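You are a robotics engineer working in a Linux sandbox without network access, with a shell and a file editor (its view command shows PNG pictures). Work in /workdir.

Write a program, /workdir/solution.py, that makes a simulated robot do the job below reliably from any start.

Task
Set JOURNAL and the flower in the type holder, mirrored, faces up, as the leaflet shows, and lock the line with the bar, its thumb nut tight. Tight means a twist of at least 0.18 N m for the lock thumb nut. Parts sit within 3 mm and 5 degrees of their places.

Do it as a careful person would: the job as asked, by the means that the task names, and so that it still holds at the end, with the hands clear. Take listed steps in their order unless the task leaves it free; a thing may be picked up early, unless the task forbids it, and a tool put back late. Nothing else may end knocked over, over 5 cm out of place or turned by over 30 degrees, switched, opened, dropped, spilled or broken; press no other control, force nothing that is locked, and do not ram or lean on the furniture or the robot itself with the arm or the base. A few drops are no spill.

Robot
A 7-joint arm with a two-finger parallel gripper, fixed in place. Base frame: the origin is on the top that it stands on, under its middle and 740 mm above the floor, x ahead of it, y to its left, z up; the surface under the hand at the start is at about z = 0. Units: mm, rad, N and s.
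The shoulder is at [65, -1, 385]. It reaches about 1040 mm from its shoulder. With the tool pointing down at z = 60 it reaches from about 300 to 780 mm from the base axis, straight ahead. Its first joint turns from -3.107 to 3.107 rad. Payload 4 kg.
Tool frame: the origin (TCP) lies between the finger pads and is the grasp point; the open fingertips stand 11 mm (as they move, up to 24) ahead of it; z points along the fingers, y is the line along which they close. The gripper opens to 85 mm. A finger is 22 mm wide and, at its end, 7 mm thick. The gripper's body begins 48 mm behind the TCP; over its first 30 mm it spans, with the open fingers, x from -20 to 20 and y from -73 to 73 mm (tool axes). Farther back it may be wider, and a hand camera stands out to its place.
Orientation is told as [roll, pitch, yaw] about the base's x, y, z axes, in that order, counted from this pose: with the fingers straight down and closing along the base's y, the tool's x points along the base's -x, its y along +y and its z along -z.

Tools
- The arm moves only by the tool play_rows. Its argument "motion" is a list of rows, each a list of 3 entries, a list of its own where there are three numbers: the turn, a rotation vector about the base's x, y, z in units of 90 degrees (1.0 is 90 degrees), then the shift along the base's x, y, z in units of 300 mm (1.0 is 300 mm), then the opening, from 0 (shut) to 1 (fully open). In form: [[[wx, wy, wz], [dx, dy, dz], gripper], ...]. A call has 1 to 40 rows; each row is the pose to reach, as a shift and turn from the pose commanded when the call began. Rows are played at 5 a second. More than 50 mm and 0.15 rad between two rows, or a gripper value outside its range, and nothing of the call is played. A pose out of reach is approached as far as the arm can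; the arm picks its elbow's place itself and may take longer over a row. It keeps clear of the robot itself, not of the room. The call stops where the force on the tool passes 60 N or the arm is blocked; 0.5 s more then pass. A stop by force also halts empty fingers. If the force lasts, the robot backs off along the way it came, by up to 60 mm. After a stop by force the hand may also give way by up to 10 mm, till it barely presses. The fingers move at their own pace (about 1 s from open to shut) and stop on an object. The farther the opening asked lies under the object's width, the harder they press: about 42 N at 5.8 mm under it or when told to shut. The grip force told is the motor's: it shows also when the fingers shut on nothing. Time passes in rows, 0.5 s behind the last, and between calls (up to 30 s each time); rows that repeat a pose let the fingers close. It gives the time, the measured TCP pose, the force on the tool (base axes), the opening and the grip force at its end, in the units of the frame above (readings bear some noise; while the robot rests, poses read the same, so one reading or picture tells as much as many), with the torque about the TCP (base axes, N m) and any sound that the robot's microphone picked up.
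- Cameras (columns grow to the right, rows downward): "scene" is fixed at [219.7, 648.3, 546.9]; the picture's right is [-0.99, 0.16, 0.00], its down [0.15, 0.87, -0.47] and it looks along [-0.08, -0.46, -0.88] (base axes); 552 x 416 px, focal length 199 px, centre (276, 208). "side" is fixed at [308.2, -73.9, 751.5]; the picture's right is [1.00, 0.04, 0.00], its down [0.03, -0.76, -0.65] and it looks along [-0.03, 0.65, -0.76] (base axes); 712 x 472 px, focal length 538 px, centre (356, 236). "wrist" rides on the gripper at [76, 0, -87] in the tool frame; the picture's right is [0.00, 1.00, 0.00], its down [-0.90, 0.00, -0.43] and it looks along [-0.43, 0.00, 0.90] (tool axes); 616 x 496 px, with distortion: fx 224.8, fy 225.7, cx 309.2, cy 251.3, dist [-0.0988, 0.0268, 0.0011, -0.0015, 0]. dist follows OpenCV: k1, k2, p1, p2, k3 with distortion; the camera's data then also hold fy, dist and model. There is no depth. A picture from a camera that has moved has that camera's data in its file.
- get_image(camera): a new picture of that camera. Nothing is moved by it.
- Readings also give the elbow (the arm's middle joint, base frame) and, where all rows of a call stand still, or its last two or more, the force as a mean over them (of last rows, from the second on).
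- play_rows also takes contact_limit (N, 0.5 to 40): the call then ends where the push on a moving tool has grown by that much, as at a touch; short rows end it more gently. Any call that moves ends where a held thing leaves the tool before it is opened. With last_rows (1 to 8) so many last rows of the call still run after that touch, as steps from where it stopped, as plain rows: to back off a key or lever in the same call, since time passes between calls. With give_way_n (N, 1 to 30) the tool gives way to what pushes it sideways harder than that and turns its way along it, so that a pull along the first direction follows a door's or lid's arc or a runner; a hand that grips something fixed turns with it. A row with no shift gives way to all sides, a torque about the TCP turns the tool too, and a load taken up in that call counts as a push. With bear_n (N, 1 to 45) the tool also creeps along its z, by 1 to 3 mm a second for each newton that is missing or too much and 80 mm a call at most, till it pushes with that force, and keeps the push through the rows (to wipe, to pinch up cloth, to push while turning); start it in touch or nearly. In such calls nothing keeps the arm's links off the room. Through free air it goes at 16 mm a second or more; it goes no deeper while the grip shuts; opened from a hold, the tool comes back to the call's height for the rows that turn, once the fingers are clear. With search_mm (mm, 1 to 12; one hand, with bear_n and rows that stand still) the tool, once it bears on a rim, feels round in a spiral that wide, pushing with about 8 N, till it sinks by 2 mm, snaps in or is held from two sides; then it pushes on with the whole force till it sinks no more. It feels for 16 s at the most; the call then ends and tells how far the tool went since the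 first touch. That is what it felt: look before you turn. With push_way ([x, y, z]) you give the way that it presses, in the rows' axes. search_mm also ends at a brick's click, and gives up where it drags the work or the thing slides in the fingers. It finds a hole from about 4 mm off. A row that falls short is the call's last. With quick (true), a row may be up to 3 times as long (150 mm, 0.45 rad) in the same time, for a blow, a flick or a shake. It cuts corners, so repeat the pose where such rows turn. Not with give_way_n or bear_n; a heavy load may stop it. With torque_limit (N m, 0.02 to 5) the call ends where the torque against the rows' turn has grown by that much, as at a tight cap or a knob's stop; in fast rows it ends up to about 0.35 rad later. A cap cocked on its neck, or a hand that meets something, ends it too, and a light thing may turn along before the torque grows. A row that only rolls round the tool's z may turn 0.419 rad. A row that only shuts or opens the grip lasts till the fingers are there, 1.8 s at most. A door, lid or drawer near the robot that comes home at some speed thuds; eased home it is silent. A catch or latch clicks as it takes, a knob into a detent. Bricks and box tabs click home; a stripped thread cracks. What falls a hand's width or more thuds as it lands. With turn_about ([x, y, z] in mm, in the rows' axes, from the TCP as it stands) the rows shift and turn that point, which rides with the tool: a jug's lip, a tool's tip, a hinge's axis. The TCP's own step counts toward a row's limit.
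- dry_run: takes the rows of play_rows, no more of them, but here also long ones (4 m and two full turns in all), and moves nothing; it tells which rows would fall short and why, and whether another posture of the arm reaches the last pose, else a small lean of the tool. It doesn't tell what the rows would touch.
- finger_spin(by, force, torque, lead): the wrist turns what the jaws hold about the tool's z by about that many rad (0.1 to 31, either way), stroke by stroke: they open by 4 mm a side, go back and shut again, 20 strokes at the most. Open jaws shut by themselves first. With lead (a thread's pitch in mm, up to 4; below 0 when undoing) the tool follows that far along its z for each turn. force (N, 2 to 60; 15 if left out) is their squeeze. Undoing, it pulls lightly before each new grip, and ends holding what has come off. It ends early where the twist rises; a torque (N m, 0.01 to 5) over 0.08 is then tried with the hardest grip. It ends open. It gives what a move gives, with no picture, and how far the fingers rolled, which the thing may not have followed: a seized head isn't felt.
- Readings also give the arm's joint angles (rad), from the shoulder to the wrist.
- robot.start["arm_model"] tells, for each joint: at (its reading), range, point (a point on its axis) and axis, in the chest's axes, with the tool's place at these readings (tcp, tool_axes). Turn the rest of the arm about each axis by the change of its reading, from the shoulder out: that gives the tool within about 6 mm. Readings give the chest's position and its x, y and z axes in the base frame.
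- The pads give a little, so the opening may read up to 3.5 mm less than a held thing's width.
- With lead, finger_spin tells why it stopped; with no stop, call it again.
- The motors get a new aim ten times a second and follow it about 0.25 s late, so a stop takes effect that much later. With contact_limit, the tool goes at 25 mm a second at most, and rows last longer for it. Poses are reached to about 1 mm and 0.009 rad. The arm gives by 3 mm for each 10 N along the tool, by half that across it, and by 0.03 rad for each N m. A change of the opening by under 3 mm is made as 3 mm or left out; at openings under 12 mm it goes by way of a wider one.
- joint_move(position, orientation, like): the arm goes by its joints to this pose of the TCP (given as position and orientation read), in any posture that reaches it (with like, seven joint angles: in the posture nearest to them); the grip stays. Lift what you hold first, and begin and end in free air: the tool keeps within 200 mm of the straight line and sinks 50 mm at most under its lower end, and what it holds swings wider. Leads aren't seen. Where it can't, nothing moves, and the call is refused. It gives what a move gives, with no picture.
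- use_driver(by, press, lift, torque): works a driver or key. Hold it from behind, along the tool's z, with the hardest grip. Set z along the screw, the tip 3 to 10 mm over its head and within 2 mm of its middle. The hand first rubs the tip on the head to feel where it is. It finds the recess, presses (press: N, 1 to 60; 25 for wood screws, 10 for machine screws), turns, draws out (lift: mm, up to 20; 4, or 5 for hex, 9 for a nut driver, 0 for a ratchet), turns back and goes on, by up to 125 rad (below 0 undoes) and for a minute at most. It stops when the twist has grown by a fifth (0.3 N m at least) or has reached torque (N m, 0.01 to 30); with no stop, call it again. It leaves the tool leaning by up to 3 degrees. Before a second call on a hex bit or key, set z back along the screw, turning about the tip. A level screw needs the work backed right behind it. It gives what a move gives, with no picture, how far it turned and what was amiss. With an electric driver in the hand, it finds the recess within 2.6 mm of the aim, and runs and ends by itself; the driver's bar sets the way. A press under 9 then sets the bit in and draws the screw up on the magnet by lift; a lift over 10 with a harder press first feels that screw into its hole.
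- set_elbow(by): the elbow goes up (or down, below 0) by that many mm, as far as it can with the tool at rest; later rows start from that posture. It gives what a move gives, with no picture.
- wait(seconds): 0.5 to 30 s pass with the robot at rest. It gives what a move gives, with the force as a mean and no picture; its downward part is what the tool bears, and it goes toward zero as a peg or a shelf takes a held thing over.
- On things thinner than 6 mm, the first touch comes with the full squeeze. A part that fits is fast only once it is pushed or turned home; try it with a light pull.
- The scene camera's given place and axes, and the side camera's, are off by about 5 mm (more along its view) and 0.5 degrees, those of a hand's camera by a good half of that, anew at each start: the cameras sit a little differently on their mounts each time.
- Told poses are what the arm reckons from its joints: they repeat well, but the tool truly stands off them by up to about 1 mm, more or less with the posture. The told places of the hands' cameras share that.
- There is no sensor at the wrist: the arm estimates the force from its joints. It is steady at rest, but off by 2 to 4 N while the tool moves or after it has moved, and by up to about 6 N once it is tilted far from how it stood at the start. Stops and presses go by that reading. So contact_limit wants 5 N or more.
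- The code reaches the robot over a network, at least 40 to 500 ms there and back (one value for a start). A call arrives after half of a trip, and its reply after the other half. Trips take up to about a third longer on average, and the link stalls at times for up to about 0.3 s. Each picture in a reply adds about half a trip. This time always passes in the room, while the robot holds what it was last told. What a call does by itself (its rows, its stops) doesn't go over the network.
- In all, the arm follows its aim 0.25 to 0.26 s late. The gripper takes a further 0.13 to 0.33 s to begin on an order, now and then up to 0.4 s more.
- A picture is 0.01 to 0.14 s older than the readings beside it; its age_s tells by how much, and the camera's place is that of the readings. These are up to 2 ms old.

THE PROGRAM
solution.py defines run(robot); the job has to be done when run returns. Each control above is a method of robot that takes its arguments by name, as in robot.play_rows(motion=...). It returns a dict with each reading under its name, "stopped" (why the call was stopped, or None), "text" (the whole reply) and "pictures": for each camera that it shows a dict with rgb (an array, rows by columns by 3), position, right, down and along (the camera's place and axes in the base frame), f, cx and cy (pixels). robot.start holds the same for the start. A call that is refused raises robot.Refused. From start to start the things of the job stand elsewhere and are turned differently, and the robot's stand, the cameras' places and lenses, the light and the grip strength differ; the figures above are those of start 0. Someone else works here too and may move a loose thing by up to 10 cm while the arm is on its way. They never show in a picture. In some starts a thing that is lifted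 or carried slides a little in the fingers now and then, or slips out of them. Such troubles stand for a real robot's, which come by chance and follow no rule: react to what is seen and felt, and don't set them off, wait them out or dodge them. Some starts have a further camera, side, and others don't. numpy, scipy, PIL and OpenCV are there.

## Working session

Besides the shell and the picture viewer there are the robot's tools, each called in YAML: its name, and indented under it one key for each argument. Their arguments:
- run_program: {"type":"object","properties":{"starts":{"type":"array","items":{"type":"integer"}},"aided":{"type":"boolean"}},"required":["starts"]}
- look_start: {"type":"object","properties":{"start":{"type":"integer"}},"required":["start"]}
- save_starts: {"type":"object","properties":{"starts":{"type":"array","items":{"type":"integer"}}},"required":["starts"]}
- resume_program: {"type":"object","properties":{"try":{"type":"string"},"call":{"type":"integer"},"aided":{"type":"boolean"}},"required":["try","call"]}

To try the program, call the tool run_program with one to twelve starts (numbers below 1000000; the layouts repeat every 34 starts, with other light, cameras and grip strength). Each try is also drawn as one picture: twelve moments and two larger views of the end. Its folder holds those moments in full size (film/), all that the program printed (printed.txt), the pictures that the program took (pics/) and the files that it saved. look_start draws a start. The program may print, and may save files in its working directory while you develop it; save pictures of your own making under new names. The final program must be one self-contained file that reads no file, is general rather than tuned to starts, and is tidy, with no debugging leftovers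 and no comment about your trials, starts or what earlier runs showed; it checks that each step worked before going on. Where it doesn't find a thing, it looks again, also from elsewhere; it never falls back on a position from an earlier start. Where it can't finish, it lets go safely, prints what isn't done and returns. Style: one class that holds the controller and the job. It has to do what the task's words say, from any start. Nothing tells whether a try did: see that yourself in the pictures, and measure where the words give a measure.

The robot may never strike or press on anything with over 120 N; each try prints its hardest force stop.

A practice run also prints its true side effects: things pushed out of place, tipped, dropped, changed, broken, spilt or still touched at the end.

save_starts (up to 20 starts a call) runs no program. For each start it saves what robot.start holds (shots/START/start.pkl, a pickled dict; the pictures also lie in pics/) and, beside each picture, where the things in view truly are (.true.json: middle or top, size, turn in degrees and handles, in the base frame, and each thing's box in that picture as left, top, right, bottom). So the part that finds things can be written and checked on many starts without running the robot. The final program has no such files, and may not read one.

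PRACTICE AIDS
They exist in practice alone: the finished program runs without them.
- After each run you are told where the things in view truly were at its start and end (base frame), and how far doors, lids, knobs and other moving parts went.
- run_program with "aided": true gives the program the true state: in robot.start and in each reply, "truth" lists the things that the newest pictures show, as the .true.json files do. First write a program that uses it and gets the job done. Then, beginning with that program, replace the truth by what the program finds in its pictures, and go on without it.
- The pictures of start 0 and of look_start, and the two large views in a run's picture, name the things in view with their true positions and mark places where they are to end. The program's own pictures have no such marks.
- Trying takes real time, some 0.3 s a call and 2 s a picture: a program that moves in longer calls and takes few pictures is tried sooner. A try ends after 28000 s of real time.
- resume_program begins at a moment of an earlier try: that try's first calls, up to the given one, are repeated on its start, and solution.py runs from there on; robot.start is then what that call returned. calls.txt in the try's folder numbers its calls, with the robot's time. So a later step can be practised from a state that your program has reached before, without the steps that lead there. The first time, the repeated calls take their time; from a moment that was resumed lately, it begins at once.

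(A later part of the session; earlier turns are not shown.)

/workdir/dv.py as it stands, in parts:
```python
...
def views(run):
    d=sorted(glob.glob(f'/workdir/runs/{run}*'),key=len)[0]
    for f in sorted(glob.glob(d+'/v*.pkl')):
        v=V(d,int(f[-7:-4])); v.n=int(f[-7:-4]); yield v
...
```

run_program:
  starts: [0,28,31,16,7,8]
  aided: true

```text
start 0: the program ran to its end; ended at 594 s after 239 calls; force stops 0; side effects: none; picture: runs/018_start0/film.png
truly, at the start (base frame, mm): letter j type middle [385.0, 717.0, 17.0], turned 30.0 degrees; letter o type middle [369.0, 653.0, 17.0], turned 30.0 degrees; letter u type middle [353.0, 588.0, 17.0], turned 30.0 degrees; letter r type middle [409.0, 676.0, 17.0], turned 30.0 degrees; letter n type middle [329.0, 630.0, 17.0], turned 30.0 degrees; letter a type middle [265.0, 649.0, 17.0], turned 30.0 degrees; letter l type middle [289.0, 607.0, 17.0], turned 30.0 degrees; flower type middle [393.0, 611.0, 17.0], turned 30.0 degrees; lock bar middle [142.0, 234.0, 5.0], turned 85.0 degrees; lock thumb nut middle [75.0, 278.0, 6.0], turned 124.0 degrees; leaflet middle [-15.0, 686.0, 133.0], turned 53.0 degrees; letter t type middle [313.0, 565.0, 17.0], turned 30.0 degrees; letter d type middle [305.0, 672.0, 17.0], turned 30.0 degrees; type case middle [349.0, 641.0, 6.0], turned 30.0 degrees; letter e type middle [345.0, 695.0, 17.0], turned 30.0 degrees
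truly, at the end (base frame, mm): letter j type middle [160.0, 522.0, 52.0], turned 45.0 degrees; letter o type middle [150.0, 512.0, 52.0], turned 45.0 degrees; letter u type middle [139.0, 501.0, 52.0], turned 45.0 degrees; letter r type middle [128.0, 491.0, 52.0], turned 45.0 degrees; letter n type middle [118.0, 480.0, 52.0], turned 45.0 degrees; letter a type middle [106.0, 468.0, 52.0], turned 45.0 degrees; letter l type middle [95.0, 458.0, 52.0], turned 45.0 degrees; flower type middle [85.0, 447.0, 52.0], turned 45.0 degrees; lock bar middle [56.0, 418.0, 44.0], turned 45.0 degrees; lock thumb nut middle [49.0, 411.0, 55.0], turned -148.0 degrees; leaflet middle [-15.0, 686.0, 133.0], turned 53.0 degrees; letter t type middle [313.0, 565.0, 17.0], turned 30.0 degrees; foil proof board middle [-315.0, 372.0, 2.0], turned 51.0 degrees; letter d type middle [305.0, 672.0, 17.0], turned 30.0 degrees

start 28: the program ran to its end; ended at 615 s after 305 calls; force stops 0; side effects: none; picture: runs/018_start28/film.png
truly, at the start (base frame, mm): letter j type middle [765.0, 368.0, 17.0], turned -1.0 degrees; letter o type middle [718.0, 321.0, 17.0], turned -1.0 degrees; letter u type middle [671.0, 274.0, 17.0], turned -1.0 degrees; letter r type middle [764.0, 320.0, 17.0], turned -1.0 degrees; letter n type middle [672.0, 322.0, 17.0], turned -1.0 degrees; letter a type middle [627.0, 370.0, 17.0], turned -1.0 degrees; letter l type middle [626.0, 322.0, 17.0], turned -1.0 degrees; flower type middle [717.0, 273.0, 17.0], turned -1.0 degrees; lock bar middle [446.0, 381.0, 5.0], turned -39.0 degrees; lock thumb nut middle [160.0, 99.0, 6.0], turned -90.0 degrees; letter t type middle [625.0, 275.0, 17.0], turned -1.0 degrees; letter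 d type middle [673.0, 370.0, 17.0], turned -1.0 degrees; type case middle [695.0, 321.0, 6.0], turned -1.0 degrees; letter e type middle [719.0, 369.0, 17.0], turned -1.0 degrees; leaflet middle [433.0, 553.0, 133.0], turned -5.0 degrees
truly, at the end (base frame, mm): letter j type middle [532.0, 256.0, 52.0], turned 0.0 degrees; letter o type middle [518.0, 256.0, 52.0], turned 0.0 degrees; letter u type middle [503.0, 256.0, 52.0], turned 0.0 degrees; letter r type middle [488.0, 256.0, 52.0], turned 0.0 degrees; letter n type middle [473.0, 256.0, 52.0], turned 0.0 degrees; letter a type middle [456.0, 256.0, 52.0], turned 0.0 degrees; letter l type middle [441.0, 256.0, 52.0], turned 0.0 degrees; flower type middle [425.0, 256.0, 52.0], turned 0.0 degrees; lock bar middle [384.0, 256.0, 44.0], turned 0.0 degrees; lock thumb nut middle [375.0, 256.0, 55.0], turned -139.0 degrees; letter t type middle [625.0, 274.0, 17.0], turned -1.0 degrees; leaflet middle [433.0, 553.0, 133.0], turned -5.0 degrees; letter d type middle [673.0, 370.0, 17.0], turned -1.0 degrees; type case middle [695.0, 321.0, 6.0], turned -1.0 degrees; foil proof board middle [90.0, 486.0, 2.0], turned 6.0 degrees; letter e type middle [719.0, 369.0, 17.0], turned -1.0 degrees

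start 31: the program ran to its end; ended at 923 s after 520 calls; force stops 0; side effects: none; picture: runs/018_start31/film.png
truly, at the start (base frame, mm): letter j type middle [685.0, 262.0, 17.0], turned 6.0 degrees; letter o type middle [643.0, 209.0, 17.0], turned 6.0 degrees; letter u type middle [602.0, 157.0, 17.0], turned 6.0 degrees; letter r type middle [689.0, 214.0, 17.0], turned 6.0 degrees; letter n type middle [598.0, 205.0, 17.0], turned 6.0 degrees; letter a type middle [547.0, 248.0, 17.0], turned 6.0 degrees; letter l type middle [552.0, 200.0, 17.0], turned 6.0 degrees; flower type middle [648.0, 162.0, 17.0], turned 6.0 degrees; lock bar middle [240.0, 256.0, 5.0], turned -67.0 degrees; lock thumb nut middle [189.0, 143.0, 6.0], turned 103.0 degrees; leaflet middle [362.0, 480.0, 133.0], turned 5.0 degrees; letter d type middle [593.0, 253.0, 17.0], turned 6.0 degrees; letter t type middle [557.0, 152.0, 17.0], turned 6.0 degrees
truly, at the end (base frame, mm): letter j type middle [432.0, 156.0, 52.0], turned 0.0 degrees; letter o type middle [418.0, 156.0, 52.0], turned 0.0 degrees; letter u type middle [402.0, 156.0, 52.0], turned 1.0 degrees; letter r type middle [388.0, 156.0, 52.0], turned 0.0 degrees; letter n type middle [373.0, 156.0, 52.0], turned 0.0 degrees; letter a type middle [357.0, 156.0, 52.0], turned 0.0 degrees; letter l type middle [342.0, 156.0, 52.0], turned 0.0 degrees; flower type middle [326.0, 156.0, 52.0], turned 0.0 degrees; lock bar middle [285.0, 156.0, 44.0], turned 0.0 degrees; lock thumb nut middle [275.0, 156.0, 55.0], turned 54.0 degrees; letter t type middle [557.0, 153.0, 17.0], turned 6.0 degrees; leaflet middle [362.0, 480.0, 133.0], turned 5.0 degrees; letter d type middle [593.0, 253.0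, 17.0], turned 6.0 degrees; foil proof board middle [-10.0, 386.0, 2.0], turned 6.0 degrees; type case middle [621.0, 207.0, 6.0], turned 6.0 degrees; letter e type middle [639.0, 257.0, 17.0], turned 6.0 degrees
CRASH oses[::-(len(poses) // 40 + 1)][::-1], self.grip))["text"]
                                      ~~~~~~~~~~~~~~~~~~^^^^^^^^^^^^^^^^^^^^^^^^^^^^^^^^^^^^^^^^^^^^^^^^^^^^^^^^^^^^^^^^^^^^^
  File "solution.py", line 1095, in g
    assert s.n < LIMIT, 'limit'
           ^^^^^^^^^^^
AssertionError: limit

start 16: the program ran to its end; ended at 651 s after 520 calls; force stops 0; side effects: hw lock bar is still touched; picture: runs/018_start16/film.png
truly, at the start (base frame, mm): letter j type middle [759.0, -101.0, 17.0], turned 24.0 degrees; letter o type middle [737.0, -164.0, 17.0], turned 24.0 degrees; letter u type middle [714.0, -226.0, 17.0], turned 24.0 degrees; letter r type middle [779.0, -145.0, 17.0], turned 24.0 degrees; letter n type middle [694.0, -182.0, 17.0], turned 24.0 degrees; letter a type middle [633.0, -157.0, 17.0], turned 24.0 degrees; letter l type middle [652.0, -201.0, 17.0], turned 24.0 degrees; flower type middle [756.0, -208.0, 17.0], turned 24.0 degrees; lock bar middle [532.0, -135.0, 5.0], turned 48.0 degrees; lock thumb nut middle [260.0, -91.0, 6.0], turned -42.0 degrees; leaflet middle [677.0, 280.0, 133.0], turned 7.0 degrees
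truly, at the end (base frame, mm): letter j type middle [632.0, -44.0, 52.0], turned 0.0 degrees; letter o type middle [619.0, -44.0, 52.0], turned 0.0 degrees; letter u type middle [603.0, -44.0, 52.0], turned 0.0 degrees; letter r type middle [588.0, -44.0, 52.0], turned 0.0 degrees; letter n type middle [573.0, -44.0, 52.0], turned 0.0 degrees; letter a type middle [556.0, -44.0, 52.0], turned 0.0 degrees; letter l type middle [541.0, -44.0, 52.0], turned 0.0 degrees; flower type middle [526.0, -44.0, 52.0], turned 0.0 degrees; lock bar middle [491.0, -44.0, 94.0], turned 0.0 degrees; lock thumb nut middle [260.0, -91.0, 6.0], turned -42.0 degrees; letter d type middle [675.0, -138.0, 17.0], turned 24.0 degrees; letter e type middle [717.0, -120.0, 17.0], turned 24.0 degrees; type case middle [716.0, -173.0, 6.0], turned 24.0 degrees; letter t type middle [672.0, -245.0, 17.0], turned 24.0 degrees; leaflet middle [677.0, 280.0, 133.0], turned 7.0 degrees; foil proof board middle [190.0, 186.0, 2.0], turned 6.0 degrees
CRASH 518, in move
    self.reading = self.robot.play_rows(motion=self.rows(part, self.grip), **options)
                   ~~~~~~~~~~~~~~~~~~~~^^^^^^^^^^^^^^^^^^^^^^^^^^^^^^^^^^^^^^^^^^^^^^
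  File "solution.py", line 1095, in g
    assert s.n < LIMIT, 'limit'
           ^^^^^^^^^^^
AssertionError: limit

start 7: the program ran to its end; ended at 526 s after 241 calls; force stops 0; side effects: none; picture: runs/018_start7/film.png
truly, at the start (base frame, mm): letter j type middle [776.0, 307.0, 17.0], turned 5.0 degrees; letter o type middle [734.0, 256.0, 17.0], turned 5.0 degrees; letter u type middle [692.0, 204.0, 17.0], turned 5.0 degrees; letter r type middle [780.0, 259.0, 17.0], turned 5.0 degrees; letter n type middle [688.0, 252.0, 17.0], turned 5.0 degrees; letter a type middle [639.0, 296.0, 17.0], turned 5.0 degrees; letter l type middle [643.0, 248.0, 17.0], turned 5.0 degrees; flower type middle [738.0, 208.0, 17.0], turned 5.0 degrees; lock bar middle [194.0, 326.0, 5.0], turned -140.0 degrees; lock thumb nut middle [420.0, 180.0, 6.0], turned 142.0 degrees; foil proof board middle [90.0, 486.0, 2.0], turned 6.0 degrees
truly, at the end (base frame, mm): letter j type middle [532.0, 256.0, 52.0], turned 0.0 degrees; letter o type middle [518.0, 256.0, 52.0], turned 0.0 degrees; letter u type middle [502.0, 256.0, 52.0], turned 0.0 degrees; letter r type middle [488.0, 256.0, 52.0], turned 0.0 degrees; letter n type middle [473.0, 256.0, 52.0], turned 0.0 degrees; letter a type middle [456.0, 256.0, 52.0], turned 0.0 degrees; letter l type middle [441.0, 256.0, 52.0], turned 0.0 degrees; flower type middle [425.0, 256.0, 52.0], turned 0.0 degrees; lock bar middle [384.0, 256.0, 45.0], turned 0.0 degrees; lock thumb nut middle [375.0, 256.0, 55.0], turned 102.0 degrees; letter t type middle [647.0, 200.0, 17.0], turned 5.0 degrees; leaflet middle [574.0, 535.0, 133.0], turned 15.0 degrees; letter d type middle [685.0, 300.0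, 17.0], turned 5.0 degrees; type case middle [711.0, 254.0, 6.0], turned 5.0 degrees; foil proof board middle [90.0, 486.0, 2.0], turned 6.0 degrees; letter e type middle [730.0, 304.0, 17.0], turned 5.0 degrees

start 8: the program ran to its end; ended at 507 s after 220 calls; force stops 0; side effects: none; picture: runs/018_start8/film.png
truly, at the start (base frame, mm): letter j type middle [748.0, 303.0, 17.0], turned -15.0 degrees; letter o type middle [691.0, 269.0, 17.0], turned -15.0 degrees; letter u type middle [634.0, 234.0, 17.0], turned -15.0 degrees; letter r type middle [736.0, 256.0, 17.0], turned -15.0 degrees; letter n type middle [647.0, 281.0, 17.0], turned -15.0 degrees; letter a type middle [615.0, 339.0, 17.0], turned -15.0 degrees; letter l type middle [603.0, 293.0, 17.0], turned -15.0 degrees; flower type middle [679.0, 222.0, 17.0], turned -15.0 degrees; lock bar middle [419.0, 329.0, 5.0], turned -170.0 degrees; lock thumb nut middle [346.0, 36.0, 6.0], turned -93.0 degrees; leaflet middle [390.0, 531.0, 133.0], turned -4.0 degrees; foil proof board middle [40.0, 436.0, 2.0], turned 6.0 degrees
truly, at the end (base frame, mm): letter j type middle [482.0, 207.0, 52.0], turned 0.0 degrees; letter o type middle [468.0, 206.0, 52.0], turned 0.0 degrees; letter u type middle [453.0, 206.0, 52.0], turned 0.0 degrees; letter r type middle [438.0, 206.0, 52.0], turned 0.0 degrees; letter n type middle [423.0, 207.0, 52.0], turned 0.0 degrees; letter a type middle [406.0, 206.0, 52.0], turned 0.0 degrees; letter l type middle [391.0, 206.0, 52.0], turned 0.0 degrees; flower type middle [375.0, 207.0, 52.0], turned 0.0 degrees; lock bar middle [335.0, 206.0, 44.0], turned 0.0 degrees; lock thumb nut middle [325.0, 206.0, 55.0], turned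 -56.0 degrees; letter t type middle [590.0, 247.0, 17.0], turned -15.0 degrees; leaflet middle [390.0, 531.0, 133.0], turned -4.0 degrees; foil proof board middle [40.0, 436.0, 2.0], turned 6.0 degrees; letter d type middle [660.0, 327.0, 17.0], turned -15.0 degrees; type case middle [669.0, 275.0, 6.0], turned -15.0 degrees
```

```bash
cd /workdir && python summ.py 018; grep -n "=====" runs/018_start31/log.txt | tr '\n' ' '; grep -n "=====" runs/018_start16/log.txt | tr '\n' ' '
```

```text
018_start0 J:Sp O:p U:p(2.75,2.87)[2.8] R:pp N:p A:p L:p flo:p bar:pgpd4 nut:p[-5.2]tttT | END [] cpu 34 
018_start7 J:Sp O:p U:p R:pp N:p A:p L:p flo:p bar:iSp[20.8] nut:p[-4.9]ttT | END [] cpu 33 
018_start8 J:Sp O:p U:p R:p N:p A:p L:p flo:p bar:p nut:p[-5.4]tttT | END [] cpu 29 
018_start16 J:Sp O:p U:p R:p N:p A:p L:p flo:p bar:pp(-2.56,-0.53)[23.0](-5.33,-0.81)[18.3](-4.98,0.13)[20.0](-5.27,1.05)[19.8](-5.42,1.18)[19.9](-5.65,0.96)[20.0](-5.35,1.24)p(-17.24,-19.23)p(-18.58,-19.83)p(-18.33,-19.53)p(-18.68,-19.93)p(-18.5,-20.13)p(-17.95,-19.93)p(-18.34,-20.23)p(-17.67,-19.96)p(-19.11,-19.73)p(-18.72,-19.86)p(-18.66,-20.06)p(-18.51,-20.73)p(-18.13,-19.63)p(-18.35,-20.06)p(-18.64,-20.11)p(-18.31,-19.91)p(-18.74,-20.31)p(-18.57,-19.53)p(-18.11,-20.43) | END ['bar', 'nut'] cpu 44 CRASH
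018_start28 J:Sp O:p U:p R:pp N:p A:p L:p flo:p bar:p(2.08,1.16) nut:iiiiiSpg[0.2]p[-5.1]tttT | END [] cpu 41 
018_start31 J:Sp O:p U:p R:p N:p A:p L:p!Spgp flo:p bar:p!iSpp(-2.34,-0.72)[19.7]p nut:pg[0.1]p[-5.1]tttT?iSpg!iSpg!iSpg!iSpg!iSpg!iSpg!iSpg!iSpg!iSpg!iSpg!iSpg!iSpg! | END ['nut'] cpu 60 CRASH
19:===== J 52:===== O 77:===== U 102:===== R 127:===== N 152:===== A 177:===== L 233:===== flower 261:===== bar 347:===== nut 19:===== J 52:===== O 77:===== U 102:===== R 127:===== N 152:===== A 177:===== L 202:===== flower 230:===== bar 
```

```bash
cd /workdir && sed -n 230,300p runs/018_start16/log.txt | grep -v ' pic ' | cut -c1-230
```

```text
===== bar
   PLAN bar lean 0.00 turn 0 fits
179 251s  travel [516.3, -153.5, 102.5] e[ 0.3  0.5 -0.2] F [1.2, 0.5, 2.3] o 32.7 0.1 j -0.3 0.4 0.6 j7 0.8 
   SIGHT bar True [0.97, 0.94] (-13.8 -90.8 -0.0|47.6 t0.0) TRUE (-12.8 -90.8 -0.0|48.0 t0.0) tilt 0
181 254s  feel<pick [530.9, -135.1, 67.4] e[-0.1 -0.2 -0.3] F [2.1, -0.9, 2.2] o 32.7 0.0 j -0.3 0.4 0.6 j7 0.7 
182 256s  feel<pick [530.9, -135.1, 27.3] e[-0.1 -0.2 -0.4] F [1.4, -0.1, 4.0] o 32.7 0.0 j -0.3 0.5 0.5 j7 0.7 
183 258s  set_grip<pick [530.8, -135.0, 28.0] e[-0.2 -0.1  0.3] F [1.0, -0.3, 3.5] o 16.7 35.2 j -0.3 0.5 0.5 j7 0.7 
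184 261s  travel<carry [484.3, -44.2, 94.7] e[-0.2  0.  -0.1] F [-0.7, 1.0, 0.4] o 16.7 34.5 j -0.1 0.1 0.4 j7 0.0 
   GAUGE bar [0.86] (-59.3 0.1 66.9|0.2 t0.2) held [ 1.13  0.   27.73] TRUE (-59.8 0.2 67.0|-0.0 t0.0) tilt 0 dev [ 0.48 -0.11 -0.03]
186 262s  set_bar [483.4, -44.2, 93.4] e[0.1 0.  0.6] F [0.3, -0.1, 1.0] o 16.7 35.3 j -0.1 0.1 0.4 j7 0.0 
187 265s  feel<lower [483.5, -44.1, 68.0] e[0.2 0.1 3.2] F [2.4, 0.3, 2.9] o 16.7 34.3 j -0.1 0.1 0.4 j7 -0.0 ["stopped in row 11: the force on the tool changed by as much as was asked; the commanded pose now lies on the row's lin
188 266s  lower<set_bar [483.5, -44.1, 68.0] e[ 0.2  0.1 -0.2] F [2.4, 0.3, 2.7] o 16.7 34.3 j -0.1 0.1 0.4 j7 -0.0 
   LOWER 0.2
189 267s  set_grip<let_go [483.4, -44.1, 68.0] e[ 0.1  0.1 -0.2] F [1.9, -0.3, 2.2] o 26.5 0.0 j -0.1 0.1 0.4 j7 -0.0 
190 268s  let_go<set_bar [483.4, -44.6, 143.0] e[ 0.1 -0.4 -0.2] F [1.6, 0.4, 1.9] o 26.5 0.1 j -0.1 0.1 0.6 j7 0.0 
   PLAN bar lean 0.00 turn 0 fits
192 270s  travel [459.1, -44.1, 143.0] e[-0.4  0.1  0.2] F [1.3, 0.0, 1.0] o 32.4 0.0 j -0.1 0.1 0.5 j7 0.0 
   SIGHT bar True [0.8, 0.76] (-61.6 0.2 40.0|-0.0 t0.0) TRUE (-60.8 0.2 40.0|-0.0 t0.0) tilt 0
194 272s  feel<pick [483.0, -44.2, 107.9] e[-0.1 -0.1  0.1] F [0.1, -0.3, 2.1] o 32.4 0.1 j -0.1 0.1 0.5 j7 0.0 
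195 275s  feel<pick [483.3, -44.0, 67.6] e[ 0.2  0.1 -0.2] F [0.1, 0.3, 1.9] o 32.4 0.2 j -0.1 0.1 0.4 j7 -0.0 
196 276s  set_grip<pick [483.3, -44.0, 67.6] e[ 0.2  0.1 -0.2] F [0.1, 0.4, 1.8] o 17.3 35.1 j -0.1 0.1 0.4 j7 -0.0 
197 278s  travel<carry [484.5, -44.7, 94.2] e[ 0.  -0.5 -0.6] F [0.1, 0.8, 0.3] o 17.3 34.7 j -0.1 0.1 0.4 j7 0.0 
   GAUGE bar [0.85] (-61.3 -0.4 66.4|-0.2 t0.2) held [-1.    0.   27.73] TRUE (-58.8 -0.8 67.0|-0.0 t0.0) tilt 0 dev [-2.56  0.36 -0.53]
199 279s  set_bar [485.1, -44.4, 92.5] e[-0.4 -0.2 -0.3] F [0.7, 0.2, 0.6] o 17.3 34.5 j -0.1 0.1 0.4 j7 0.0 
200 280s  feel<lower [485.8, -44.4, 90.8] e[ 0.3 -0.2 26. ] F [1.8, 0.4, 1.2] o 16.7 34.4 j -0.1 0.1 0.4 j7 0.0 ["stopped in row 3: the force on the tool changed by as much as was asked; the commanded pose now lies on the row's li
201 281s  lower<set_bar [484.8, -43.8, 90.4] e[-0.7  0.4 -0.6] F [0.5, -0.9, 1.3] o 16.7 35.2 j -0.1 0.1 0.4 j7 0.0 
   LOWER 23.0
   GAUGE bar [0.83] (-64.1 0.2 60.2|0.3 t0.3) held [-4.13  0.   30.21] TRUE (-58.8 0.2 61.0|-0.0 t0.0) tilt 4 top 74.0 dev [-5.33  0.03 -0.81]
203 282s  set_bar [488.3, -44.0, 95.1] e[-0.3  0.2 -0.1] F [1.4, -1.7, 0.4] o 16.7 35.2 j -0.1 0.1 0.5 j7 0.0 
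204 284s  feel<lower [488.5, -44.1, 88.5] e[-0.1  0.1 21.3] F [-0.5, -1.0, 2.6] o 16.7 34.9 j -0.1 0.1 0.4 j7 0.0 ["stopped in row 5: the force on the tool changed by as much as was asked; the commanded pose now lies on the row's 
205 285s  lower<set_bar [488.3, -44.0, 88.7] e[-0.3  0.2 -0. ] F [1.1, -0.4, 1.0] o 16.7 34.7 j -0.1 0.1 0.4 j7 0.0 
   LOWER 18.3
   GAUGE bar [0.81] (-60.7 0.2 60.1|0.0 t0.2) held [-4.19  0.   28.58] TRUE (-55.8 0.2 60.0|-0.0 t0.0) tilt 4 top 73.0 dev [-4.98  0.    0.13]
207 286s  set_bar [489.3, -44.3, 94.0] e[-0.4 -0.1  0.4] F [0.3, -0.9, 0.0] o 16.7 35.1 j -0.1 0.1 0.5 j7 0.0 
208 288s  feel<lower [489.0, -44.1, 88.6] e[-0.7  0.1 23. ] F [0.1, 0.9, 2.5] o 16.7 34.6 j -0.1 0.1 0.4 j7 0.0 ["stopped in row 4: the force on the tool changed by as much as was asked; the commanded pose now lies on the row's li
209 288s  lower<set_bar [490.4, -44.6, 88.7] e[ 0.7 -0.4 -0.1] F [0.3, -0.1, 2.1] o 16.7 35.2 j -0.1 0.1 0.5 j7 0.0 
   LOWER 20.0
   GAUGE bar [0.8] (-59.0 -0.3 60.0|0.0 t0.2) held [-4.61  0.   28.66] TRUE (-53.8 0.2 59.0|-0.0 t0.0) tilt 4 top 73.0 dev [-5.27 -0.54  1.05]
211 290s  set_bar [488.8, -44.4, 93.7] e[ 0.7 -0.2  0. ] F [0.0, -0.4, -0.3] o 16.7 34.4 j -0.1 0.1 0.5 j7 0.0 
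212 291s  feel<lower [488.7, -44.4, 88.5] e[ 0.6 -0.2 22.8] F [-0.3, 0.8, 0.6] o 16.7 34.8 j -0.1 0.1 0.4 j7 0.0 ["stopped in row 4: the force on the tool changed by as much as was asked; the commanded pose now lies on the row's l
213 292s  lower<set_bar [487.8, -44.0, 88.6] e[-0.3  0.2 -0.1] F [0.1, 0.7, 1.0] o 16.7 34.5 j -0.1 0.1 0.4 j7 0.0 
   LOWER 19.8
   GAUGE bar [0.8] (-61.2 0.2 60.1|-0.1 t0.0) held [-4.22  0.   28.42] TRUE (-55.8 0.2 59.0|-0.0 t0.0) tilt 4 top 73.0 dev [-5.42  0.    1.18]
215 293s  set_bar [488.8, -43.4, 93.4] e[ 0.1 -0.2 -0.1] F [0.2, -0.2, -0.7] o 16.7 35.2 j -0.1 0.1 0.5 j7 0.0 
216 294s  feel<lower [488.7, -43.3, 88.4] e[ 0.  -0.1 22.9] F [0.8, 0.4, 1.9] o 16.7 34.7 j -0.1 0.1 0.4 j7 0.0 ["stopped in row 4: the force on the tool changed by as much as was asked; the commanded pose now lies on the row's li
217 296s  lower<set_bar [488.7, -43.3, 88.4] e[ 0.  -0.1 -0.2] F [1.0, 0.4, 1.9] o 16.7 34.6 j -0.1 0.1 0.4 j7 0.0 
   LOWER 19.9
   GAUGE bar [0.8] (-60.4 0.9 59.9|-0.1 t0.0) held [-4.35  0.   28.44] TRUE (-54.8 1.2 59.0|-0.0 t0.0) tilt 4 top 73.0 dev [-5.65 -0.3   0.96]
219 297s  set_bar [488.6, -44.9, 94.0] e[-0.2  0.3  0.5] F [0.6, 0.0, 0.5] o 16.7 34.9 j -0.1 0.1 0.5 j7 0.0 
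220 298s  feel<lower [488.9, -44.8, 88.5] e[ 0.1  0.4 23. ] F [0.3, 0.2, 2.4] o 16.7 35.2 j -0.1 0.1 0.4 j7 0.0 ["stopped in row 5: the force on the tool changed by as much as was asked; the commanded pose now lies on the row's li
221 299s  lower<set_bar [488.9, -44.9, 88.6] e[ 0.1  0.3 -0.1] F [0.4, 0.2, 2.2] o 16.7 34.8 j -0.1 0.1 0.4 j7 0.0 
   LOWER 20.0
   GAUGE bar [0.8] (-60.1 -0.7 60.2|-0.1 t0.0) held [-4.25  0.   28.36] TRUE (-54.8 -0.8 59.0|-0.0 t0.0) tilt 4 top 73.0 dev [-5.35  0.1   1.24]
223 301s  set_grip<let_go [488.6, -45.9, 88.5] e[-0.2 -0.7 -0.2] F [0.5, 0.6, 1.7] o 27.3 0.0 j -0.1 0.1 0.4 j7 0.0 
224 302s  let_go<set_bar [488.3, -44.9, 163.8] e[-0.5  0.3  0.1] F [-1.0, -0.1, 2.0] o 27.3 0.0 j -0.1 0.1 0.6 j7 0.0 
   PLAN bar lean 0.00 turn 0 fits
226 304s  travel [459.1, -45.2, 143.1] e[-0.5  0.   0.3] F [1.8, 1.0, 0.9] o 32.4 0.1 j -0.1 0.1 0.5 j7 0.0 
   SIGHT bar True [0.78, 0.76] (-62.9 -1.7 40.0|0.0 t0.0) TRUE (-54.8 -1.8 59.0|-0.0 t0.0) tilt 4 top 73.0
228 306s  feel<pick [481.6, -46.2, 107.2] e[-0.2 -0.3 -0.6] F [0.5, -1.2, 2.8] o 32.4 0.1 j -0.1 0.1 0.5 j7 0.0 
229 309s  feel<pick [481.4, -45.9, 67.6] e[-0.4  0.  -0.2] F [-1.0, -0.5, 3.6] o 32.4 0.1 j -0.1 0.1 0.4 j7 0.0 
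```

```bash
cd /workdir && sed -n 177,215p runs/018_start31/log.txt | grep -v ' pic ' | cut -c1-200; echo ...; sed -n 261,440p runs/018_start31/log.txt | grep -v ' pic \|travel\|let_go' | cut -c1-200
```

```text
===== L
   PLAN L lean 0.00 turn 0 fits
139 231s  travel [522.4, 193.9, 115.8] e[ 0.  -0.4 -0.4] F [-1.7, -0.2, -0.3] o 32.9 0.0 j 0.2 -0.3 0.7 j7 -0.0 
   SIGHT L True [0.87, 0.94] (207.9 43.2 5.0|6.5 t0.0) TRUE (207.1 43.9 5.0|5.7 t0.0) tilt 0
141 234s  feel<pick [547.2, 198.9, 81.1] e[ 0.4  0.4 -0.1] F [-1.6, -0.7, -0.7] o 32.9 0.1 j 0.2 -0.3 0.7 j7 -0.0 
142 237s  feel<pick [547.0, 199.0, 41.4] e[0.2 0.5 0.2] F [-0.7, -1.4, -0.2] o 32.9 0.2 j 0.2 -0.3 0.6 j7 -0.0 
143 238s  set_grip<pick [547.0, 199.0, 41.2] e[ 0.2  0.5 -0. ] F [-0.7, -1.4, -0.3] o 17.2 42.9 j 0.2 -0.3 0.6 j7 -0.0 
144 242s  travel<carry [327.3, 90.1, 109.3] e[-0.2  0.1  0.1] F [-1.1, 0.1, -1.3] o 17.2 43.2 j 0.1 -0.4 0.1 j7 0.1 
145 244s  travel<carry [326.5, 155.3, 108.0] e[-0.7  0.3  1.8] F [-0.4, 0.2, -2.5] o 0.0 32.0 j 0.2 -0.5 0.2 j7 -0.1 ['stopped in row 5: the held thing left the tool; the commanded pose is now the mea
146 245s  travel<check_line [335.6, 155.7, 150.6] e[0.5 0.5 0.6] F [-0.7, -1.2, -1.2] o 0.0 34.9 j 0.3 -0.4 0.4 j7 -0.1 
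   CHECK_LINE [0.94, 0.95, 0.97, 0.97, 0.97, 0.97] ['J', 'O', 'U', 'R', 'N', 'A']
148 246s  travel<search [334.9, 155.2, 150.3] e[-0.3 -0.2  0.2] F [-1.1, -1.3, -1.4] o 0.0 34.7 j 0.3 -0.4 0.4 j7 -0.1 
150 248s  travel<search [301.9, 138.0, 179.6] e[-0.3 -0.  -0.4] F [-1.1, -0.7, -0.9] o 0.0 34.1 j 0.2 -0.2 0.4 j7 0.2 
   SUSPECTS
   SEARCH L (-12.1 -47.9 0.0|3.0 t0.0) missing [] None
   PLAN L lean -0.20 turn 90 STAGE
153 253s  travel [333.9, 94.9, 115.9] e[ 0.  -0.6 -0.6] F [0.5, 0.0, -0.4] o 28.1 0.1 j 0.1 0.4 0.3 j7 0.8 
   SIGHT L True [0.75, 0.8] (-11.9 -47.9 0.0|2.1 t0.0) TRUE (-13.3 -47.0 0.0|-0.3 t0.0) tilt 0
155 256s  feel<pick [333.1, 113.4, 77.4] e[-0.1  0.4  0.2] F [-1.0, -0.9, -1.1] o 28.1 0.1 j 0.1 0.3 0.2 j7 0.7 
156 259s  feel<pick [334.0, 105.4, 38.0] e[ 0.5  0.4 -0. ] F [-1.4, 0.0, -0.7] o 28.1 0.2 j 0.2 0.4 0.1 j7 0.7 
157 260s  set_grip<pick [334.0, 105.5, 38.1] e[0.5 0.5 0.1] F [-1.3, -0.1, -0.6] o 12.0 42.4 j 0.2 0.4 0.1 j7 0.7 
   FREE_SPOT (84.3 -135.5 0.0|-15.3 t0.0) (429.5 18.0 38.0|75.0 t11.5)
159 264s  travel<carry [429.7, 18.1, 51.9] e[ 0.2  0.1 -0.1] F [-2.1, -1.2, -0.6] o 12.0 42.6 j 0.1 0.3 0.3 j7 0.8 
160 266s  feel<lower [429.7, 18.1, 38.2] e[ 0.2  0.1 12.2] F [-1.4, 0.0, 0.6] o 12.0 42.8 j 0.1 0.3 0.3 j7 0.8 ["stopped in row 7: the force on the tool changed by as much as was asked; the commanded 
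161 267s  lower<put_down [429.6, 18.0, 38.2] e[ 0.1 -0.  -0.2] F [-1.3, -0.2, 0.5] o 12.0 43.0 j 0.1 0.3 0.3 j7 0.8 
   LOWER 0.2
162 268s  set_grip<let_go [429.6, 18.0, 38.2] e[ 0.1 -0.  -0.2] F [-1.6, -0.3, 0.3] o 21.6 0.1 j 0.1 0.3 0.3 j7 0.8 
163 270s  let_go<put_down [430.7, 23.1, 112.9] e[-0.1  0.3 -0. ] F [0.7, -0.3, 0.0] o 21.6 0.1 j 0.1 0.3 0.5 j7 0.9 
   PLAN L lean 0.00 turn 0 fits
165 274s  travel [399.6, 27.8, 111.2] e[-0.5 -0.2 -0. ] F [0.4, -1.4, -0.4] o 32.9 0.1 j 0.2 -0.4 0.3 j7 0.1 
   SIGHT L True [0.83, 0.94] (84.9 -135.4 0.0|-14.7 t0.0) TRUE (84.3 -134.5 0.0|-15.3 t0.0) tilt 0
167 277s  feel<pick [425.0, 21.1, 76.4] e[ 0.1 -0.5  0.2] F [-0.3, -0.3, -1.1] o 32.9 0.0 j 0.2 -0.4 0.3 j7 0.1 
168 279s  feel<pick [424.6, 21.8, 35.8] e[-0.3  0.2 -0.4] F [-1.4, -1.6, -1.5] o 32.9 0.1 j 0.1 -0.4 0.2 j7 0.1 
169 281s  set_grip<pick [424.6, 21.8, 36.0] e[-0.3  0.2 -0.2] F [-1.3, -1.7, -1.2] o 16.8 43.1 j 0.1 -0.4 0.2 j7 0.1 
...
===== bar
   PLAN bar lean -0.05 turn 0 fits
   SIGHT bar True [0.94, 0.95] (-103.9 99.9 0.0|-66.6 t0.0) TRUE (-104.6 101.4 0.0|-67.3 t0.0) tilt 0
   PLAN bar lean -0.05 turn 0 fits
   SIGHT bar True [0.94, 0.92] (-104.6 100.6 0.0|-66.9 t0.0) TRUE (-104.6 101.4 0.0|-67.3 t0.0) tilt 0
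210 343s  feel<pick [241.6, 252.3, 68.2] e[ 0.3  0.1 -0. ] F [-2.6, -0.7, -1.8] o 32.9 0.0 j 0.1 -1.4 0.1 j7 -0.6 
211 346s  feel<pick [241.2, 254.1, 28.2] e[ 0.7  0.  -0.1] F [-1.4, -0.2, 0.1] o 32.9 0.0 j 0.3 -1.9 0.3 j7 -0.2 
212 348s  set_grip<pick [241.1, 254.1, 28.3] e[0.6 0.  0. ] F [-1.5, -0.2, 0.2] o 16.8 42.6 j 0.3 -1.9 0.3 j7 -0.2 
   CHECK_LINE [0.95, 0.95, 0.97, 0.93, 0.96, 0.97, 0.97, 0.97] ['J', 'O', 'U', 'R', 'N', 'A', 'L', 'flower']
   SUSPECTS (-93.6 106.6 0.0|-0.3 t0.0) (-93.6 106.6 0.0|-0.3 t0.0) (-303.4 211.5 0.0|-0.3 t0.0) (-307.7 249.0 0.0|-0.3 t0.0) (-374.5 200.2 0.0|-0.3 t0.0)
   INSPECT True [0.93, 0.92, 0.79, 0.79] None None
   SEARCH bar (-93.1 106.9 0.0|-59.1 t0.0) missing [] None
   PLAN bar lean -0.05 turn 0 fits
   SIGHT bar True [0.94, 0.91] (-93.4 107.3 0.0|-58.9 t0.0) TRUE (-93.6 108.4 0.0|-59.3 t0.0) tilt 180 top 9.0
232 374s  feel<pick [252.3, 258.8, 68.1] e[-0.6 -0.4 -0.1] F [-1.4, -1.3, 0.9] o 32.9 0.2 j -0.6 -1.7 -0.4 j7 -0.2 
233 376s  feel<pick [252.3, 261.2, 28.1] e[ 0.5  0.3 -0.2] F [0.0, 0.4, 0.0] o 32.9 0.1 j -0.5 -1.4 -0.4 j7 -0.4 
234 378s  set_grip<pick [252.3, 261.1, 28.2] e[ 0.5  0.2 -0.1] F [-0.1, 0.3, 0.1] o 17.2 43.1 j -0.5 -1.4 -0.4 j7 -0.4 
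   GAUGE bar [0.87] (-62.2 0.2 67.0|-0.0 t0.2) held [-1.27  0.   28.35] TRUE (-61.1 0.2 67.0|-0.3 t0.0) tilt 180 top 76.0 dev [-1.14 -0.05 -0.05]
237 383s  set_bar [287.8, 155.0, 92.9] e[ 0.3  0.2 -0.3] F [-0.7, 0.4, -3.4] o 17.2 42.8 j -0.8 -1.8 -0.6 j7 1.2 
238 386s  feel<lower [287.3, 155.6, 68.1] e[-0.2  0.8  2.9] F [-1.4, -1.5, -2.6] o 17.2 42.6 j -0.8 -1.6 -0.6 j7 1.1 ["stopped in row 11: the force on the tool changed by as much as was asked; the com
239 387s  lower<set_bar [287.3, 155.4, 68.1] e[-0.2  0.6 -0.2] F [-1.0, 0.9, -3.0] o 16.8 42.8 j -0.8 -1.6 -0.6 j7 1.1 
   LOWER -0.1
   PLAN bar lean -0.10 turn 0 fits
   SIGHT bar True [0.75, 0.71] (-61.5 -0.1 40.0|-0.0 t0.0) TRUE (-60.1 1.2 40.0|-0.3 t0.0) tilt 180 top 49.0
245 395s  feel<pick [290.1, 154.6, 108.3] e[ 0.2 -0.1 -0.2] F [-0.4, 1.1, 0.2] o 32.4 0.0 j -0.9 -2.0 -0.7 j7 1.4 
246 397s  feel<pick [285.5, 155.1, 68.5] e[-0.4  0.4 -0.2] F [0.1, -1.4, -1.4] o 32.4 0.0 j -0.8 -1.8 -0.6 j7 1.2 
247 399s  set_grip<pick [285.7, 155.4, 68.7] e[-0.2  0.7  0. ] F [0.6, 0.1, -1.3] o 16.8 42.7 j -0.8 -1.8 -0.6 j7 1.2 
   GAUGE bar [0.85] (-60.4 0.1 66.3|-0.0 t0.1) held [ 0.51  0.   28.81] TRUE (-58.1 0.2 67.0|-0.3 t0.0) tilt 180 top 76.0 dev [-2.34 -0.1  -0.72]
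250 403s  set_bar [287.0, 154.8, 93.8] e[-0.2  0.   0.1] F [-0.3, 0.6, -1.1] o 16.8 42.7 j -0.9 -1.9 -0.6 j7 1.3 
251 404s  feel<lower [286.9, 154.9, 88.4] e[-0.3  0.1 22.7] F [-1.1, 0.9, 0.0] o 16.8 42.4 j -0.8 -1.9 -0.6 j7 1.3 ["stopped in row 4: the force on the tool changed by as much as was asked; the comman
252 405s  lower<set_bar [287.0, 154.9, 88.4] e[-0.2  0.1 -0.2] F [-1.0, 0.9, -0.2] o 16.8 43.5 j -0.8 -1.9 -0.6 j7 1.3 
   LOWER 19.7
   GAUGE bar [0.87] (-59.4 0.1 59.8|-0.0 t0.1) held [ 1.49  0.   28.63] TRUE (-58.1 0.2 60.0|-0.3 t0.0) tilt 180 top 69.0 dev [-1.35 -0.16 -0.24]
254 407s  set_bar [287.1, 155.1, 93.4] e[ 0.9  0.3 -0.2] F [-0.7, 0.4, -1.2] o 16.8 43.0 j -0.9 -1.9 -0.6 j7 1.3 
255 410s  feel<lower [285.9, 155.4, 68.6] e[-0.3  0.6  3. ] F [-2.3, 1.2, 0.3] o 16.8 43.0 j -0.8 -1.8 -0.6 j7 1.2 ["stopped in row 11: the force on the tool changed by as much as was asked; the comma
256 411s  lower<set_bar [285.8, 155.5, 68.6] e[-0.4  0.7 -0.2] F [-1.5, 1.1, 0.0] o 16.8 42.8 j -0.8 -1.8 -0.6 j7 1.2 
   LOWER 0.0
   PLAN bar lean -0.10 turn 0 fits
   SIGHT bar True [0.74, 0.71] (-61.5 -0.2 40.0|0.0 t0.0) TRUE (-60.1 1.2 40.0|-0.3 t0.0) tilt 180 top 49.0
262 418s  feel<pick [289.7, 154.5, 108.3] e[-0.3 -0.1 -0.2] F [-1.3, 0.1, 0.4] o 32.4 0.0 j -0.9 -2.0 -0.6 j7 1.4 
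263 421s  feel<pick [286.3, 155.0, 68.6] e[ 0.3  0.4 -0.1] F [-0.1, 0.3, 0.4] o 32.4 0.0 j -0.8 -1.8 -0.6 j7 1.3 
264 423s  set_grip<pick [286.2, 155.3, 68.7] e[0.2 0.7 0. ] F [0.2, 1.5, 0.2] o 17.2 43.3 j -0.8 -1.8 -0.6 j7 1.3 
   GAUGE bar [0.85] (-59.8 0.2 66.9|0.0 t0.2) held [ 1.01  0.   28.76] TRUE (-59.1 0.2 67.0|-0.3 t0.0) tilt 180 top 76.0 dev [-0.75 -0.01 -0.11]
267 427s  set_bar [286.3, 154.8, 93.9] e[-0.4  0.   0.2] F [0.0, -0.8, -2.6] o 17.2 43.2 j -0.8 -1.9 -0.6 j7 1.4 
268 429s  feel<lower [286.1, 155.3, 68.5] e[-0.6  0.5  2.8] F [-2.0, -0.6, 0.0] o 16.8 42.6 j -0.8 -1.8 -0.6 j7 1.3 ["stopped in row 11: the force on the tool changed by as much as was asked; the comm
269 431s  lower<set_bar [286.1, 155.3, 68.5] e[-0.6  0.5 -0.2] F [-3.3, 1.1, -0.5] o 16.8 42.9 j -0.8 -1.8 -0.6 j7 1.3 
   LOWER -0.2
   PLAN bar lean -0.10 turn 0 fits
   SIGHT bar True [0.74, 0.71] (-61.4 -0.1 40.0|0.0 t0.0) TRUE (-60.1 1.2 40.0|-0.3 t0.0) tilt 180 top 49.0
===== nut
   PLAN nut lean -0.30 turn 30 STAGE
   SIGHT nut True [0.92] (-155.9 -12.8 0.0|-0.3 t0.0) TRUE (-156.2 -11.3 0.0|102.7 t0.0) tilt 0
278 441s  feel<pick [200.2, 147.5, 67.0] e[ 0.3 -0.2 -0. ] F [-2.7, -1.0, 0.6] o 40.4 0.0 j -0.9 -1.9 -0.7 j7 1.7 
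279 444s  feel<pick [189.5, 141.8, 29.3] e[-0.2  0.   0.5] F [-1.9, -0.4, 1.4] o 40.4 0.1 j -0.8 -1.7 -0.7 j7 1.5 
280 446s  set_grip<pick [190.3, 141.6, 28.8] e[ 0.6 -0.2 -0. ] F [-1.9, 0.1, 1.0] o 24.0 42.2 j -0.8 -1.7 -0.7 j7 1.5 
   FREE_SPOT (-9.4 135.0 0.0|14.7 t0.0) (335.3 290.3 28.8|45.0 t17.2)
283 452s  feel<lower [335.5, 290.4, 28.9] e[ 0.2  0.1 12.1] F [0.5, -0.9, 0.0] o 24.0 42.9 j -0.9 -2.1 -1.1 j7 2.3 ["stopped in row 7: the force on the tool changed by as much as was asked; the comman
284 453s  lower<put_down [335.5, 290.4, 28.9] e[ 0.2  0.1 -0.2] F [0.6, -1.0, -0.4] o 24.0 42.9 j -0.9 -2.1 -1.1 j7 2.3 
   LOWER 0.1
   PLAN nut lean 0.00 turn 30 fits
   SIGHT nut True [0.92] (-9.3 134.5 0.0|14.7 t0.0) TRUE (-9.4 136.0 0.0|118.7 t0.0) tilt 0
290 461s  feel<pick [335.0, 289.8, 66.4] e[-0.2  0.2 -0.2] F [0.2, -2.4, -2.4] o 40.4 0.1 j -0.9 -1.8 -0.8 j7 2.0 
291 464s  feel<pick [334.7, 289.5, 26.2] e[-0.5 -0.1 -0.4] F [-0.3, -1.4, -1.8] o 40.4 0.1 j -0.9 -1.7 -0.8 j7 1.9 
292 466s  set_grip<pick [334.8, 289.7, 26.4] e[-0.4  0.1 -0.2] F [-0.9, -1.0, -1.8] o 24.0 43.2 j -0.9 -1.7 -0.8 j7 1.9 
   GAUGE nut [0.95] (-69.5 0.2 68.5|-0.4 t0.3) held [ 0.28 -0.   26.61] TRUE (-69.1 0.3 69.0|73.7 t0.0) tilt 0 dev [-0.39 -0.1  -0.51]
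295 470s  set_nut [274.0, 154.8, 90.2] e[-0.6  0.1 -0.4] F [-0.8, -2.6, -1.0] o 24.0 43.0 j -0.8 -1.6 -0.5 j7 0.9 
296 472s  feel<lower [273.9, 155.6, 81.5] e[-0.7  0.9  1.9] F [0.2, -1.8, -0.5] o 24.0 42.5 j -0.7 -1.5 -0.5 j7 0.9 ["stopped in row 5: the force on the tool changed by as much as was asked; the comma
297 473s  lower<set_nut [273.9, 155.6, 81.5] e[-0.7  0.9 -0.2] F [-1.9, 0.3, -1.0] o 24.0 43.3 j -0.7 -1.5 -0.5 j7 0.9 
   LOWER -5.1
298 524s finger_spin screw<set_nut [274.8, 155.7, 79.4]  F [-1.0, -3.9, -1.0] o 36.4 0.1 j -0.4 -1.4 -0.2 j7 -2.4 ['fingers rolled: 12.601', 'strokes: 5']
299 530s  screw<set_nut [274.9, 154.8, 77.8] e[ 0.   0.1 -0.2] F [-0.6, -0.8, -0.2] o 42.4 0.1 j -0.0 -0.2 -0.0 j7 -0.4 
300 582s finger_spin screw<set_nut [274.6, 155.9, 75.4]  F [0.4, 0.2, -1.4] o 37.2 0.1 j -0.4 -1.4 -0.3 j7 -2.4 ['fingers rolled: 12.601', 'strokes: 5']
301 588s  screw<set_nut [274.2, 154.9, 78.6] e[-0.7  0.2  0.6] F [-0.1, -0.1, -1.4] o 42.4 0.0 j -0.0 -0.2 -0.0 j7 -0.4 
302 641s finger_spin screw<set_nut [274.6, 156.0, 75.5]  F [-2.2, -1.5, -0.4] o 37.2 0.1 j -0.4 -1.4 -0.2 j7 -2.4 ['fingers rolled: 12.601', 'strokes: 5']
303 647s  screw<set_nut [274.8, 154.3, 77.9] e[-0.1 -0.4 -0.1] F [-1.7, 0.5, -1.3] o 42.4 0.1 j -0.0 -0.1 -0.0 j7 -0.5 
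304 660s finger_spin screw<set_nut [274.9, 155.9, 78.0]  F [-1.1, -2.0, 0.0] o 37.2 0.0 j -0.0 -0.3 -0.0 j7 -0.7 ['fingers rolled: 0.192', 'strokes: 2', 'stopped: the twist at the wrist rose to the to
305 661s  screw<set_nut [275.1, 154.5, 77.9] e[ 0.2 -0.2 -0.1] F [-1.7, -2.9, 0.1] o 42.4 0.1 j -0.0 -0.1 -0.0 j7 -0.5 
306 663s  screw<set_nut [274.2, 154.4, 153.8] e[-0.7 -0.3  0.8] F [-2.2, -1.2, -0.1] o 42.4 0.0 j 0.1 -0.1 0.3 j7 -0.5 
   PLAN nut lean 0.00 turn 135 fits
   SIGHT nut False [0.71] (-70.2 0.0 49.0|-0.0 t0.0) TRUE (-70.1 1.3 49.0|52.7 t0.0) tilt 0
   SUSPECTS (-46.2 -0.3 40.0|-0.3 t0.0) (-377.4 189.1 0.0|-0.3 t0.0) (-43.6 -0.3 40.0|-0.3 t0.0)
   INSPECT True [0.77, 0.68, 0.68, 0.66] ('nut', (12, 24.5, 24.5)) ('(-45.5 0.3 40.0|92.6 t0.0)', 'TRUE lock bar(-60.1 1.2 40.0|-0.3 t0.0) tilt 180 top 49.0')
   SEARCH nut None missing ['nut'] ('nut', (12, 24.5, 24.5))
   PLAN ('nut', (12, 24.5, 24.5)) lean -0.05 turn -90 STAGE
322 684s  feel<pick [303.0, 155.1, 111.9] e[ 0.2 -0.2  0.2] F [-1.1, -0.7, -1.0] o 28.3 0.1 j -0.0 -0.0 0.2 j7 -0.4 
323 686s  feel<pick [301.4, 154.8, 71.8] e[ 0.6 -0.4  0. ] F [0.1, -1.3, -2.4] o 28.3 0.1 j -0.0 -0.1 0.1 j7 -0.4 
324 688s  set_grip<pick [301.2, 154.8, 71.8] e[ 0.4 -0.4  0. ] F [-0.9, -0.7, -2.2] o 17.2 43.1 j -0.0 -0.1 0.1 j7 -0.4 
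   FREE_SPOT (-44.4 135.1 0.0|74.7 t0.0) (301.1 289.7 31.8|-15.0 t2.9)
   CHECK_LINE [] ['J', 'O', 'U', 'R', 'N', 'A', 'L', 'flower']
   SUSPECTS (-45.7 0.3 40.0|-0.3 t0.0) (-298.8 233.7 0.0|-0.3 t0.0) (-340.7 193.4 0.0|-0.3 t0.0) (-44.4 0.3 40.0|-0.3 t0.0) (-283.7 245.6 0.0|-0.3 t0.0)
   INSPECT True [0.77, 0.67, 0.66, 0.65] ('nut', (12, 24.5, 24.5)) ('(-45.5 0.5 40.0|91.0 t0.0)', 'TRUE lock bar(-60.1 1.2 40.0|-0.3 t0.0) tilt 180 top 49.0')
   SEARCH nut None missing ['nut'] ('nut', (12, 24.5, 24.5))
   PLAN ('nut', (12, 24.5, 24.5)) lean -0.05 turn -90 STAGE
339 704s  feel<pick [302.8, 155.3, 111.3] e[ 0.  -0.1 -0.4] F [-0.2, -0.9, 0.0] o 28.1 0.1 j -0.0 -0.1 0.2 j7 -0.5 
340 707s  feel<pick [300.5, 155.3, 71.9] e[-0.3 -0.   0.1] F [-0.3, -1.5, 0.4] o 28.1 0.0 j -0.0 -0.1 0.1 j7 -0.5 
341 709s  set_grip<pick [300.6, 155.2, 72.0] e[-0.2 -0.1  0.2] F [-0.2, -1.8, 0.6] o 16.8 43.2 j -0.0 -0.1 0.1 j7 -0.5 
   FREE_SPOT (-44.4 135.1 0.0|74.7 t0.0) (301.1 289.7 31.8|-15.0 t2.9)
   CHECK_LINE [] ['J', 'O', 'U', 'R', 'N', 'A', 'L', 'flower']
   SUSPECTS (-47.2 0.4 40.0|-0.3 t0.0) (-352.2 192.2 0.0|-0.3 t0.0) (-45.9 0.4 40.0|-0.3 t0.0)
   INSPECT True [0.77, 0.68, 0.67, 0.66] ('nut', (12, 24.5, 24.5)) ('(-45.5 0.5 40.0|91.6 t0.0)', 'TRUE lock bar(-60.1 1.2 40.0|-0.3 t0.0) tilt 180 top 49.0')
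   SEARCH nut None missing ['nut'] ('nut', (12, 24.5, 24.5))
   PLAN ('nut', (12, 24.5, 24.5)) lean -0.05 turn -90 STAGE
356 725s  feel<pick [302.8, 155.8, 111.9] e[-0.   0.4  0.2] F [-1.1, -1.9, -0.1] o 28.1 0.1 j -0.0 -0.1 0.2 j7 -0.4 
357 727s  feel<pick [300.7, 155.4, 72.2] e[-0.1  0.1  0.4] F [-1.1, -2.0, 0.7] o 28.1 0.0 j -0.0 -0.1 0.1 j7 -0.4 
358 729s  set_grip<pick [300.8, 155.2, 72.3] e[-0.  -0.1  0.5] F [-0.8, -2.7, 0.9] o 16.8 42.5 j -0.0 -0.1 0.1 j7 -0.4 
   FREE_SPOT (-44.4 135.1 0.0|74.7 t0.0) (301.1 289.7 31.8|-15.0 t2.9)
```

```bash
cd /workdir && cat mont.py && cat > t_bar.py <<'E'
from dv import *
ims=[]
for run in ('018_start16','018_start31','018_start28','018_start7'):
    k=0
    for v in views(run):
        if v.who=='gauge' and v.part=='bar':
            k+=1
            if k>3: break
            im=cv2.resize(v.rgb[215:415,230:390,::-1],None,fx=2.2,fy=2.2,interpolation=cv2.INTER_CUBIC)
            cv2.putText(im,run[9:]+' '+str(v.n),(3,14),0,.5,(0,255,0),1); ims.append(im)
cv2.imwrite('v/bar.png',np.vstack([np.hstack((ims+[0*ims[0]]*10)[i:i+5]) for i in (0,5)]))
E
python t_bar.py
```

```text
import pickle,cv2,numpy as np,sys
def mont(ims,cols):
    h=max(i.shape[0] for i in ims); w=max(i.shape[1] for i in ims)
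    rows=(len(ims)+cols-1)//cols
    M=np.zeros((rows*h,cols*w,3),np.uint8)
    for k,i in enumerate(ims):
        M[k//cols*h:k//cols*h+i.shape[0],k%cols*w:k%cols*w+i.shape[1]]=i
    return M
if __name__=='__main__':
  for cam in ['side','scene','wrist']:
    for g in range(4):
        ims=[]
        for s in range(g*9,min(34,g*9+9)):
            d=pickle.load(open(f'shots/{s}/start.pkl','rb'))
            im=d['pictures'][cam]['rgb'][...,::-1].copy()
            cv2.putText(im,str(s),(5,25),0,0.9,(0,255,255),2)
            ims.append(im)
        cv2.imwrite(f'v/m_{cam}{g}.jpg',mont(ims,3),[1,92])
```

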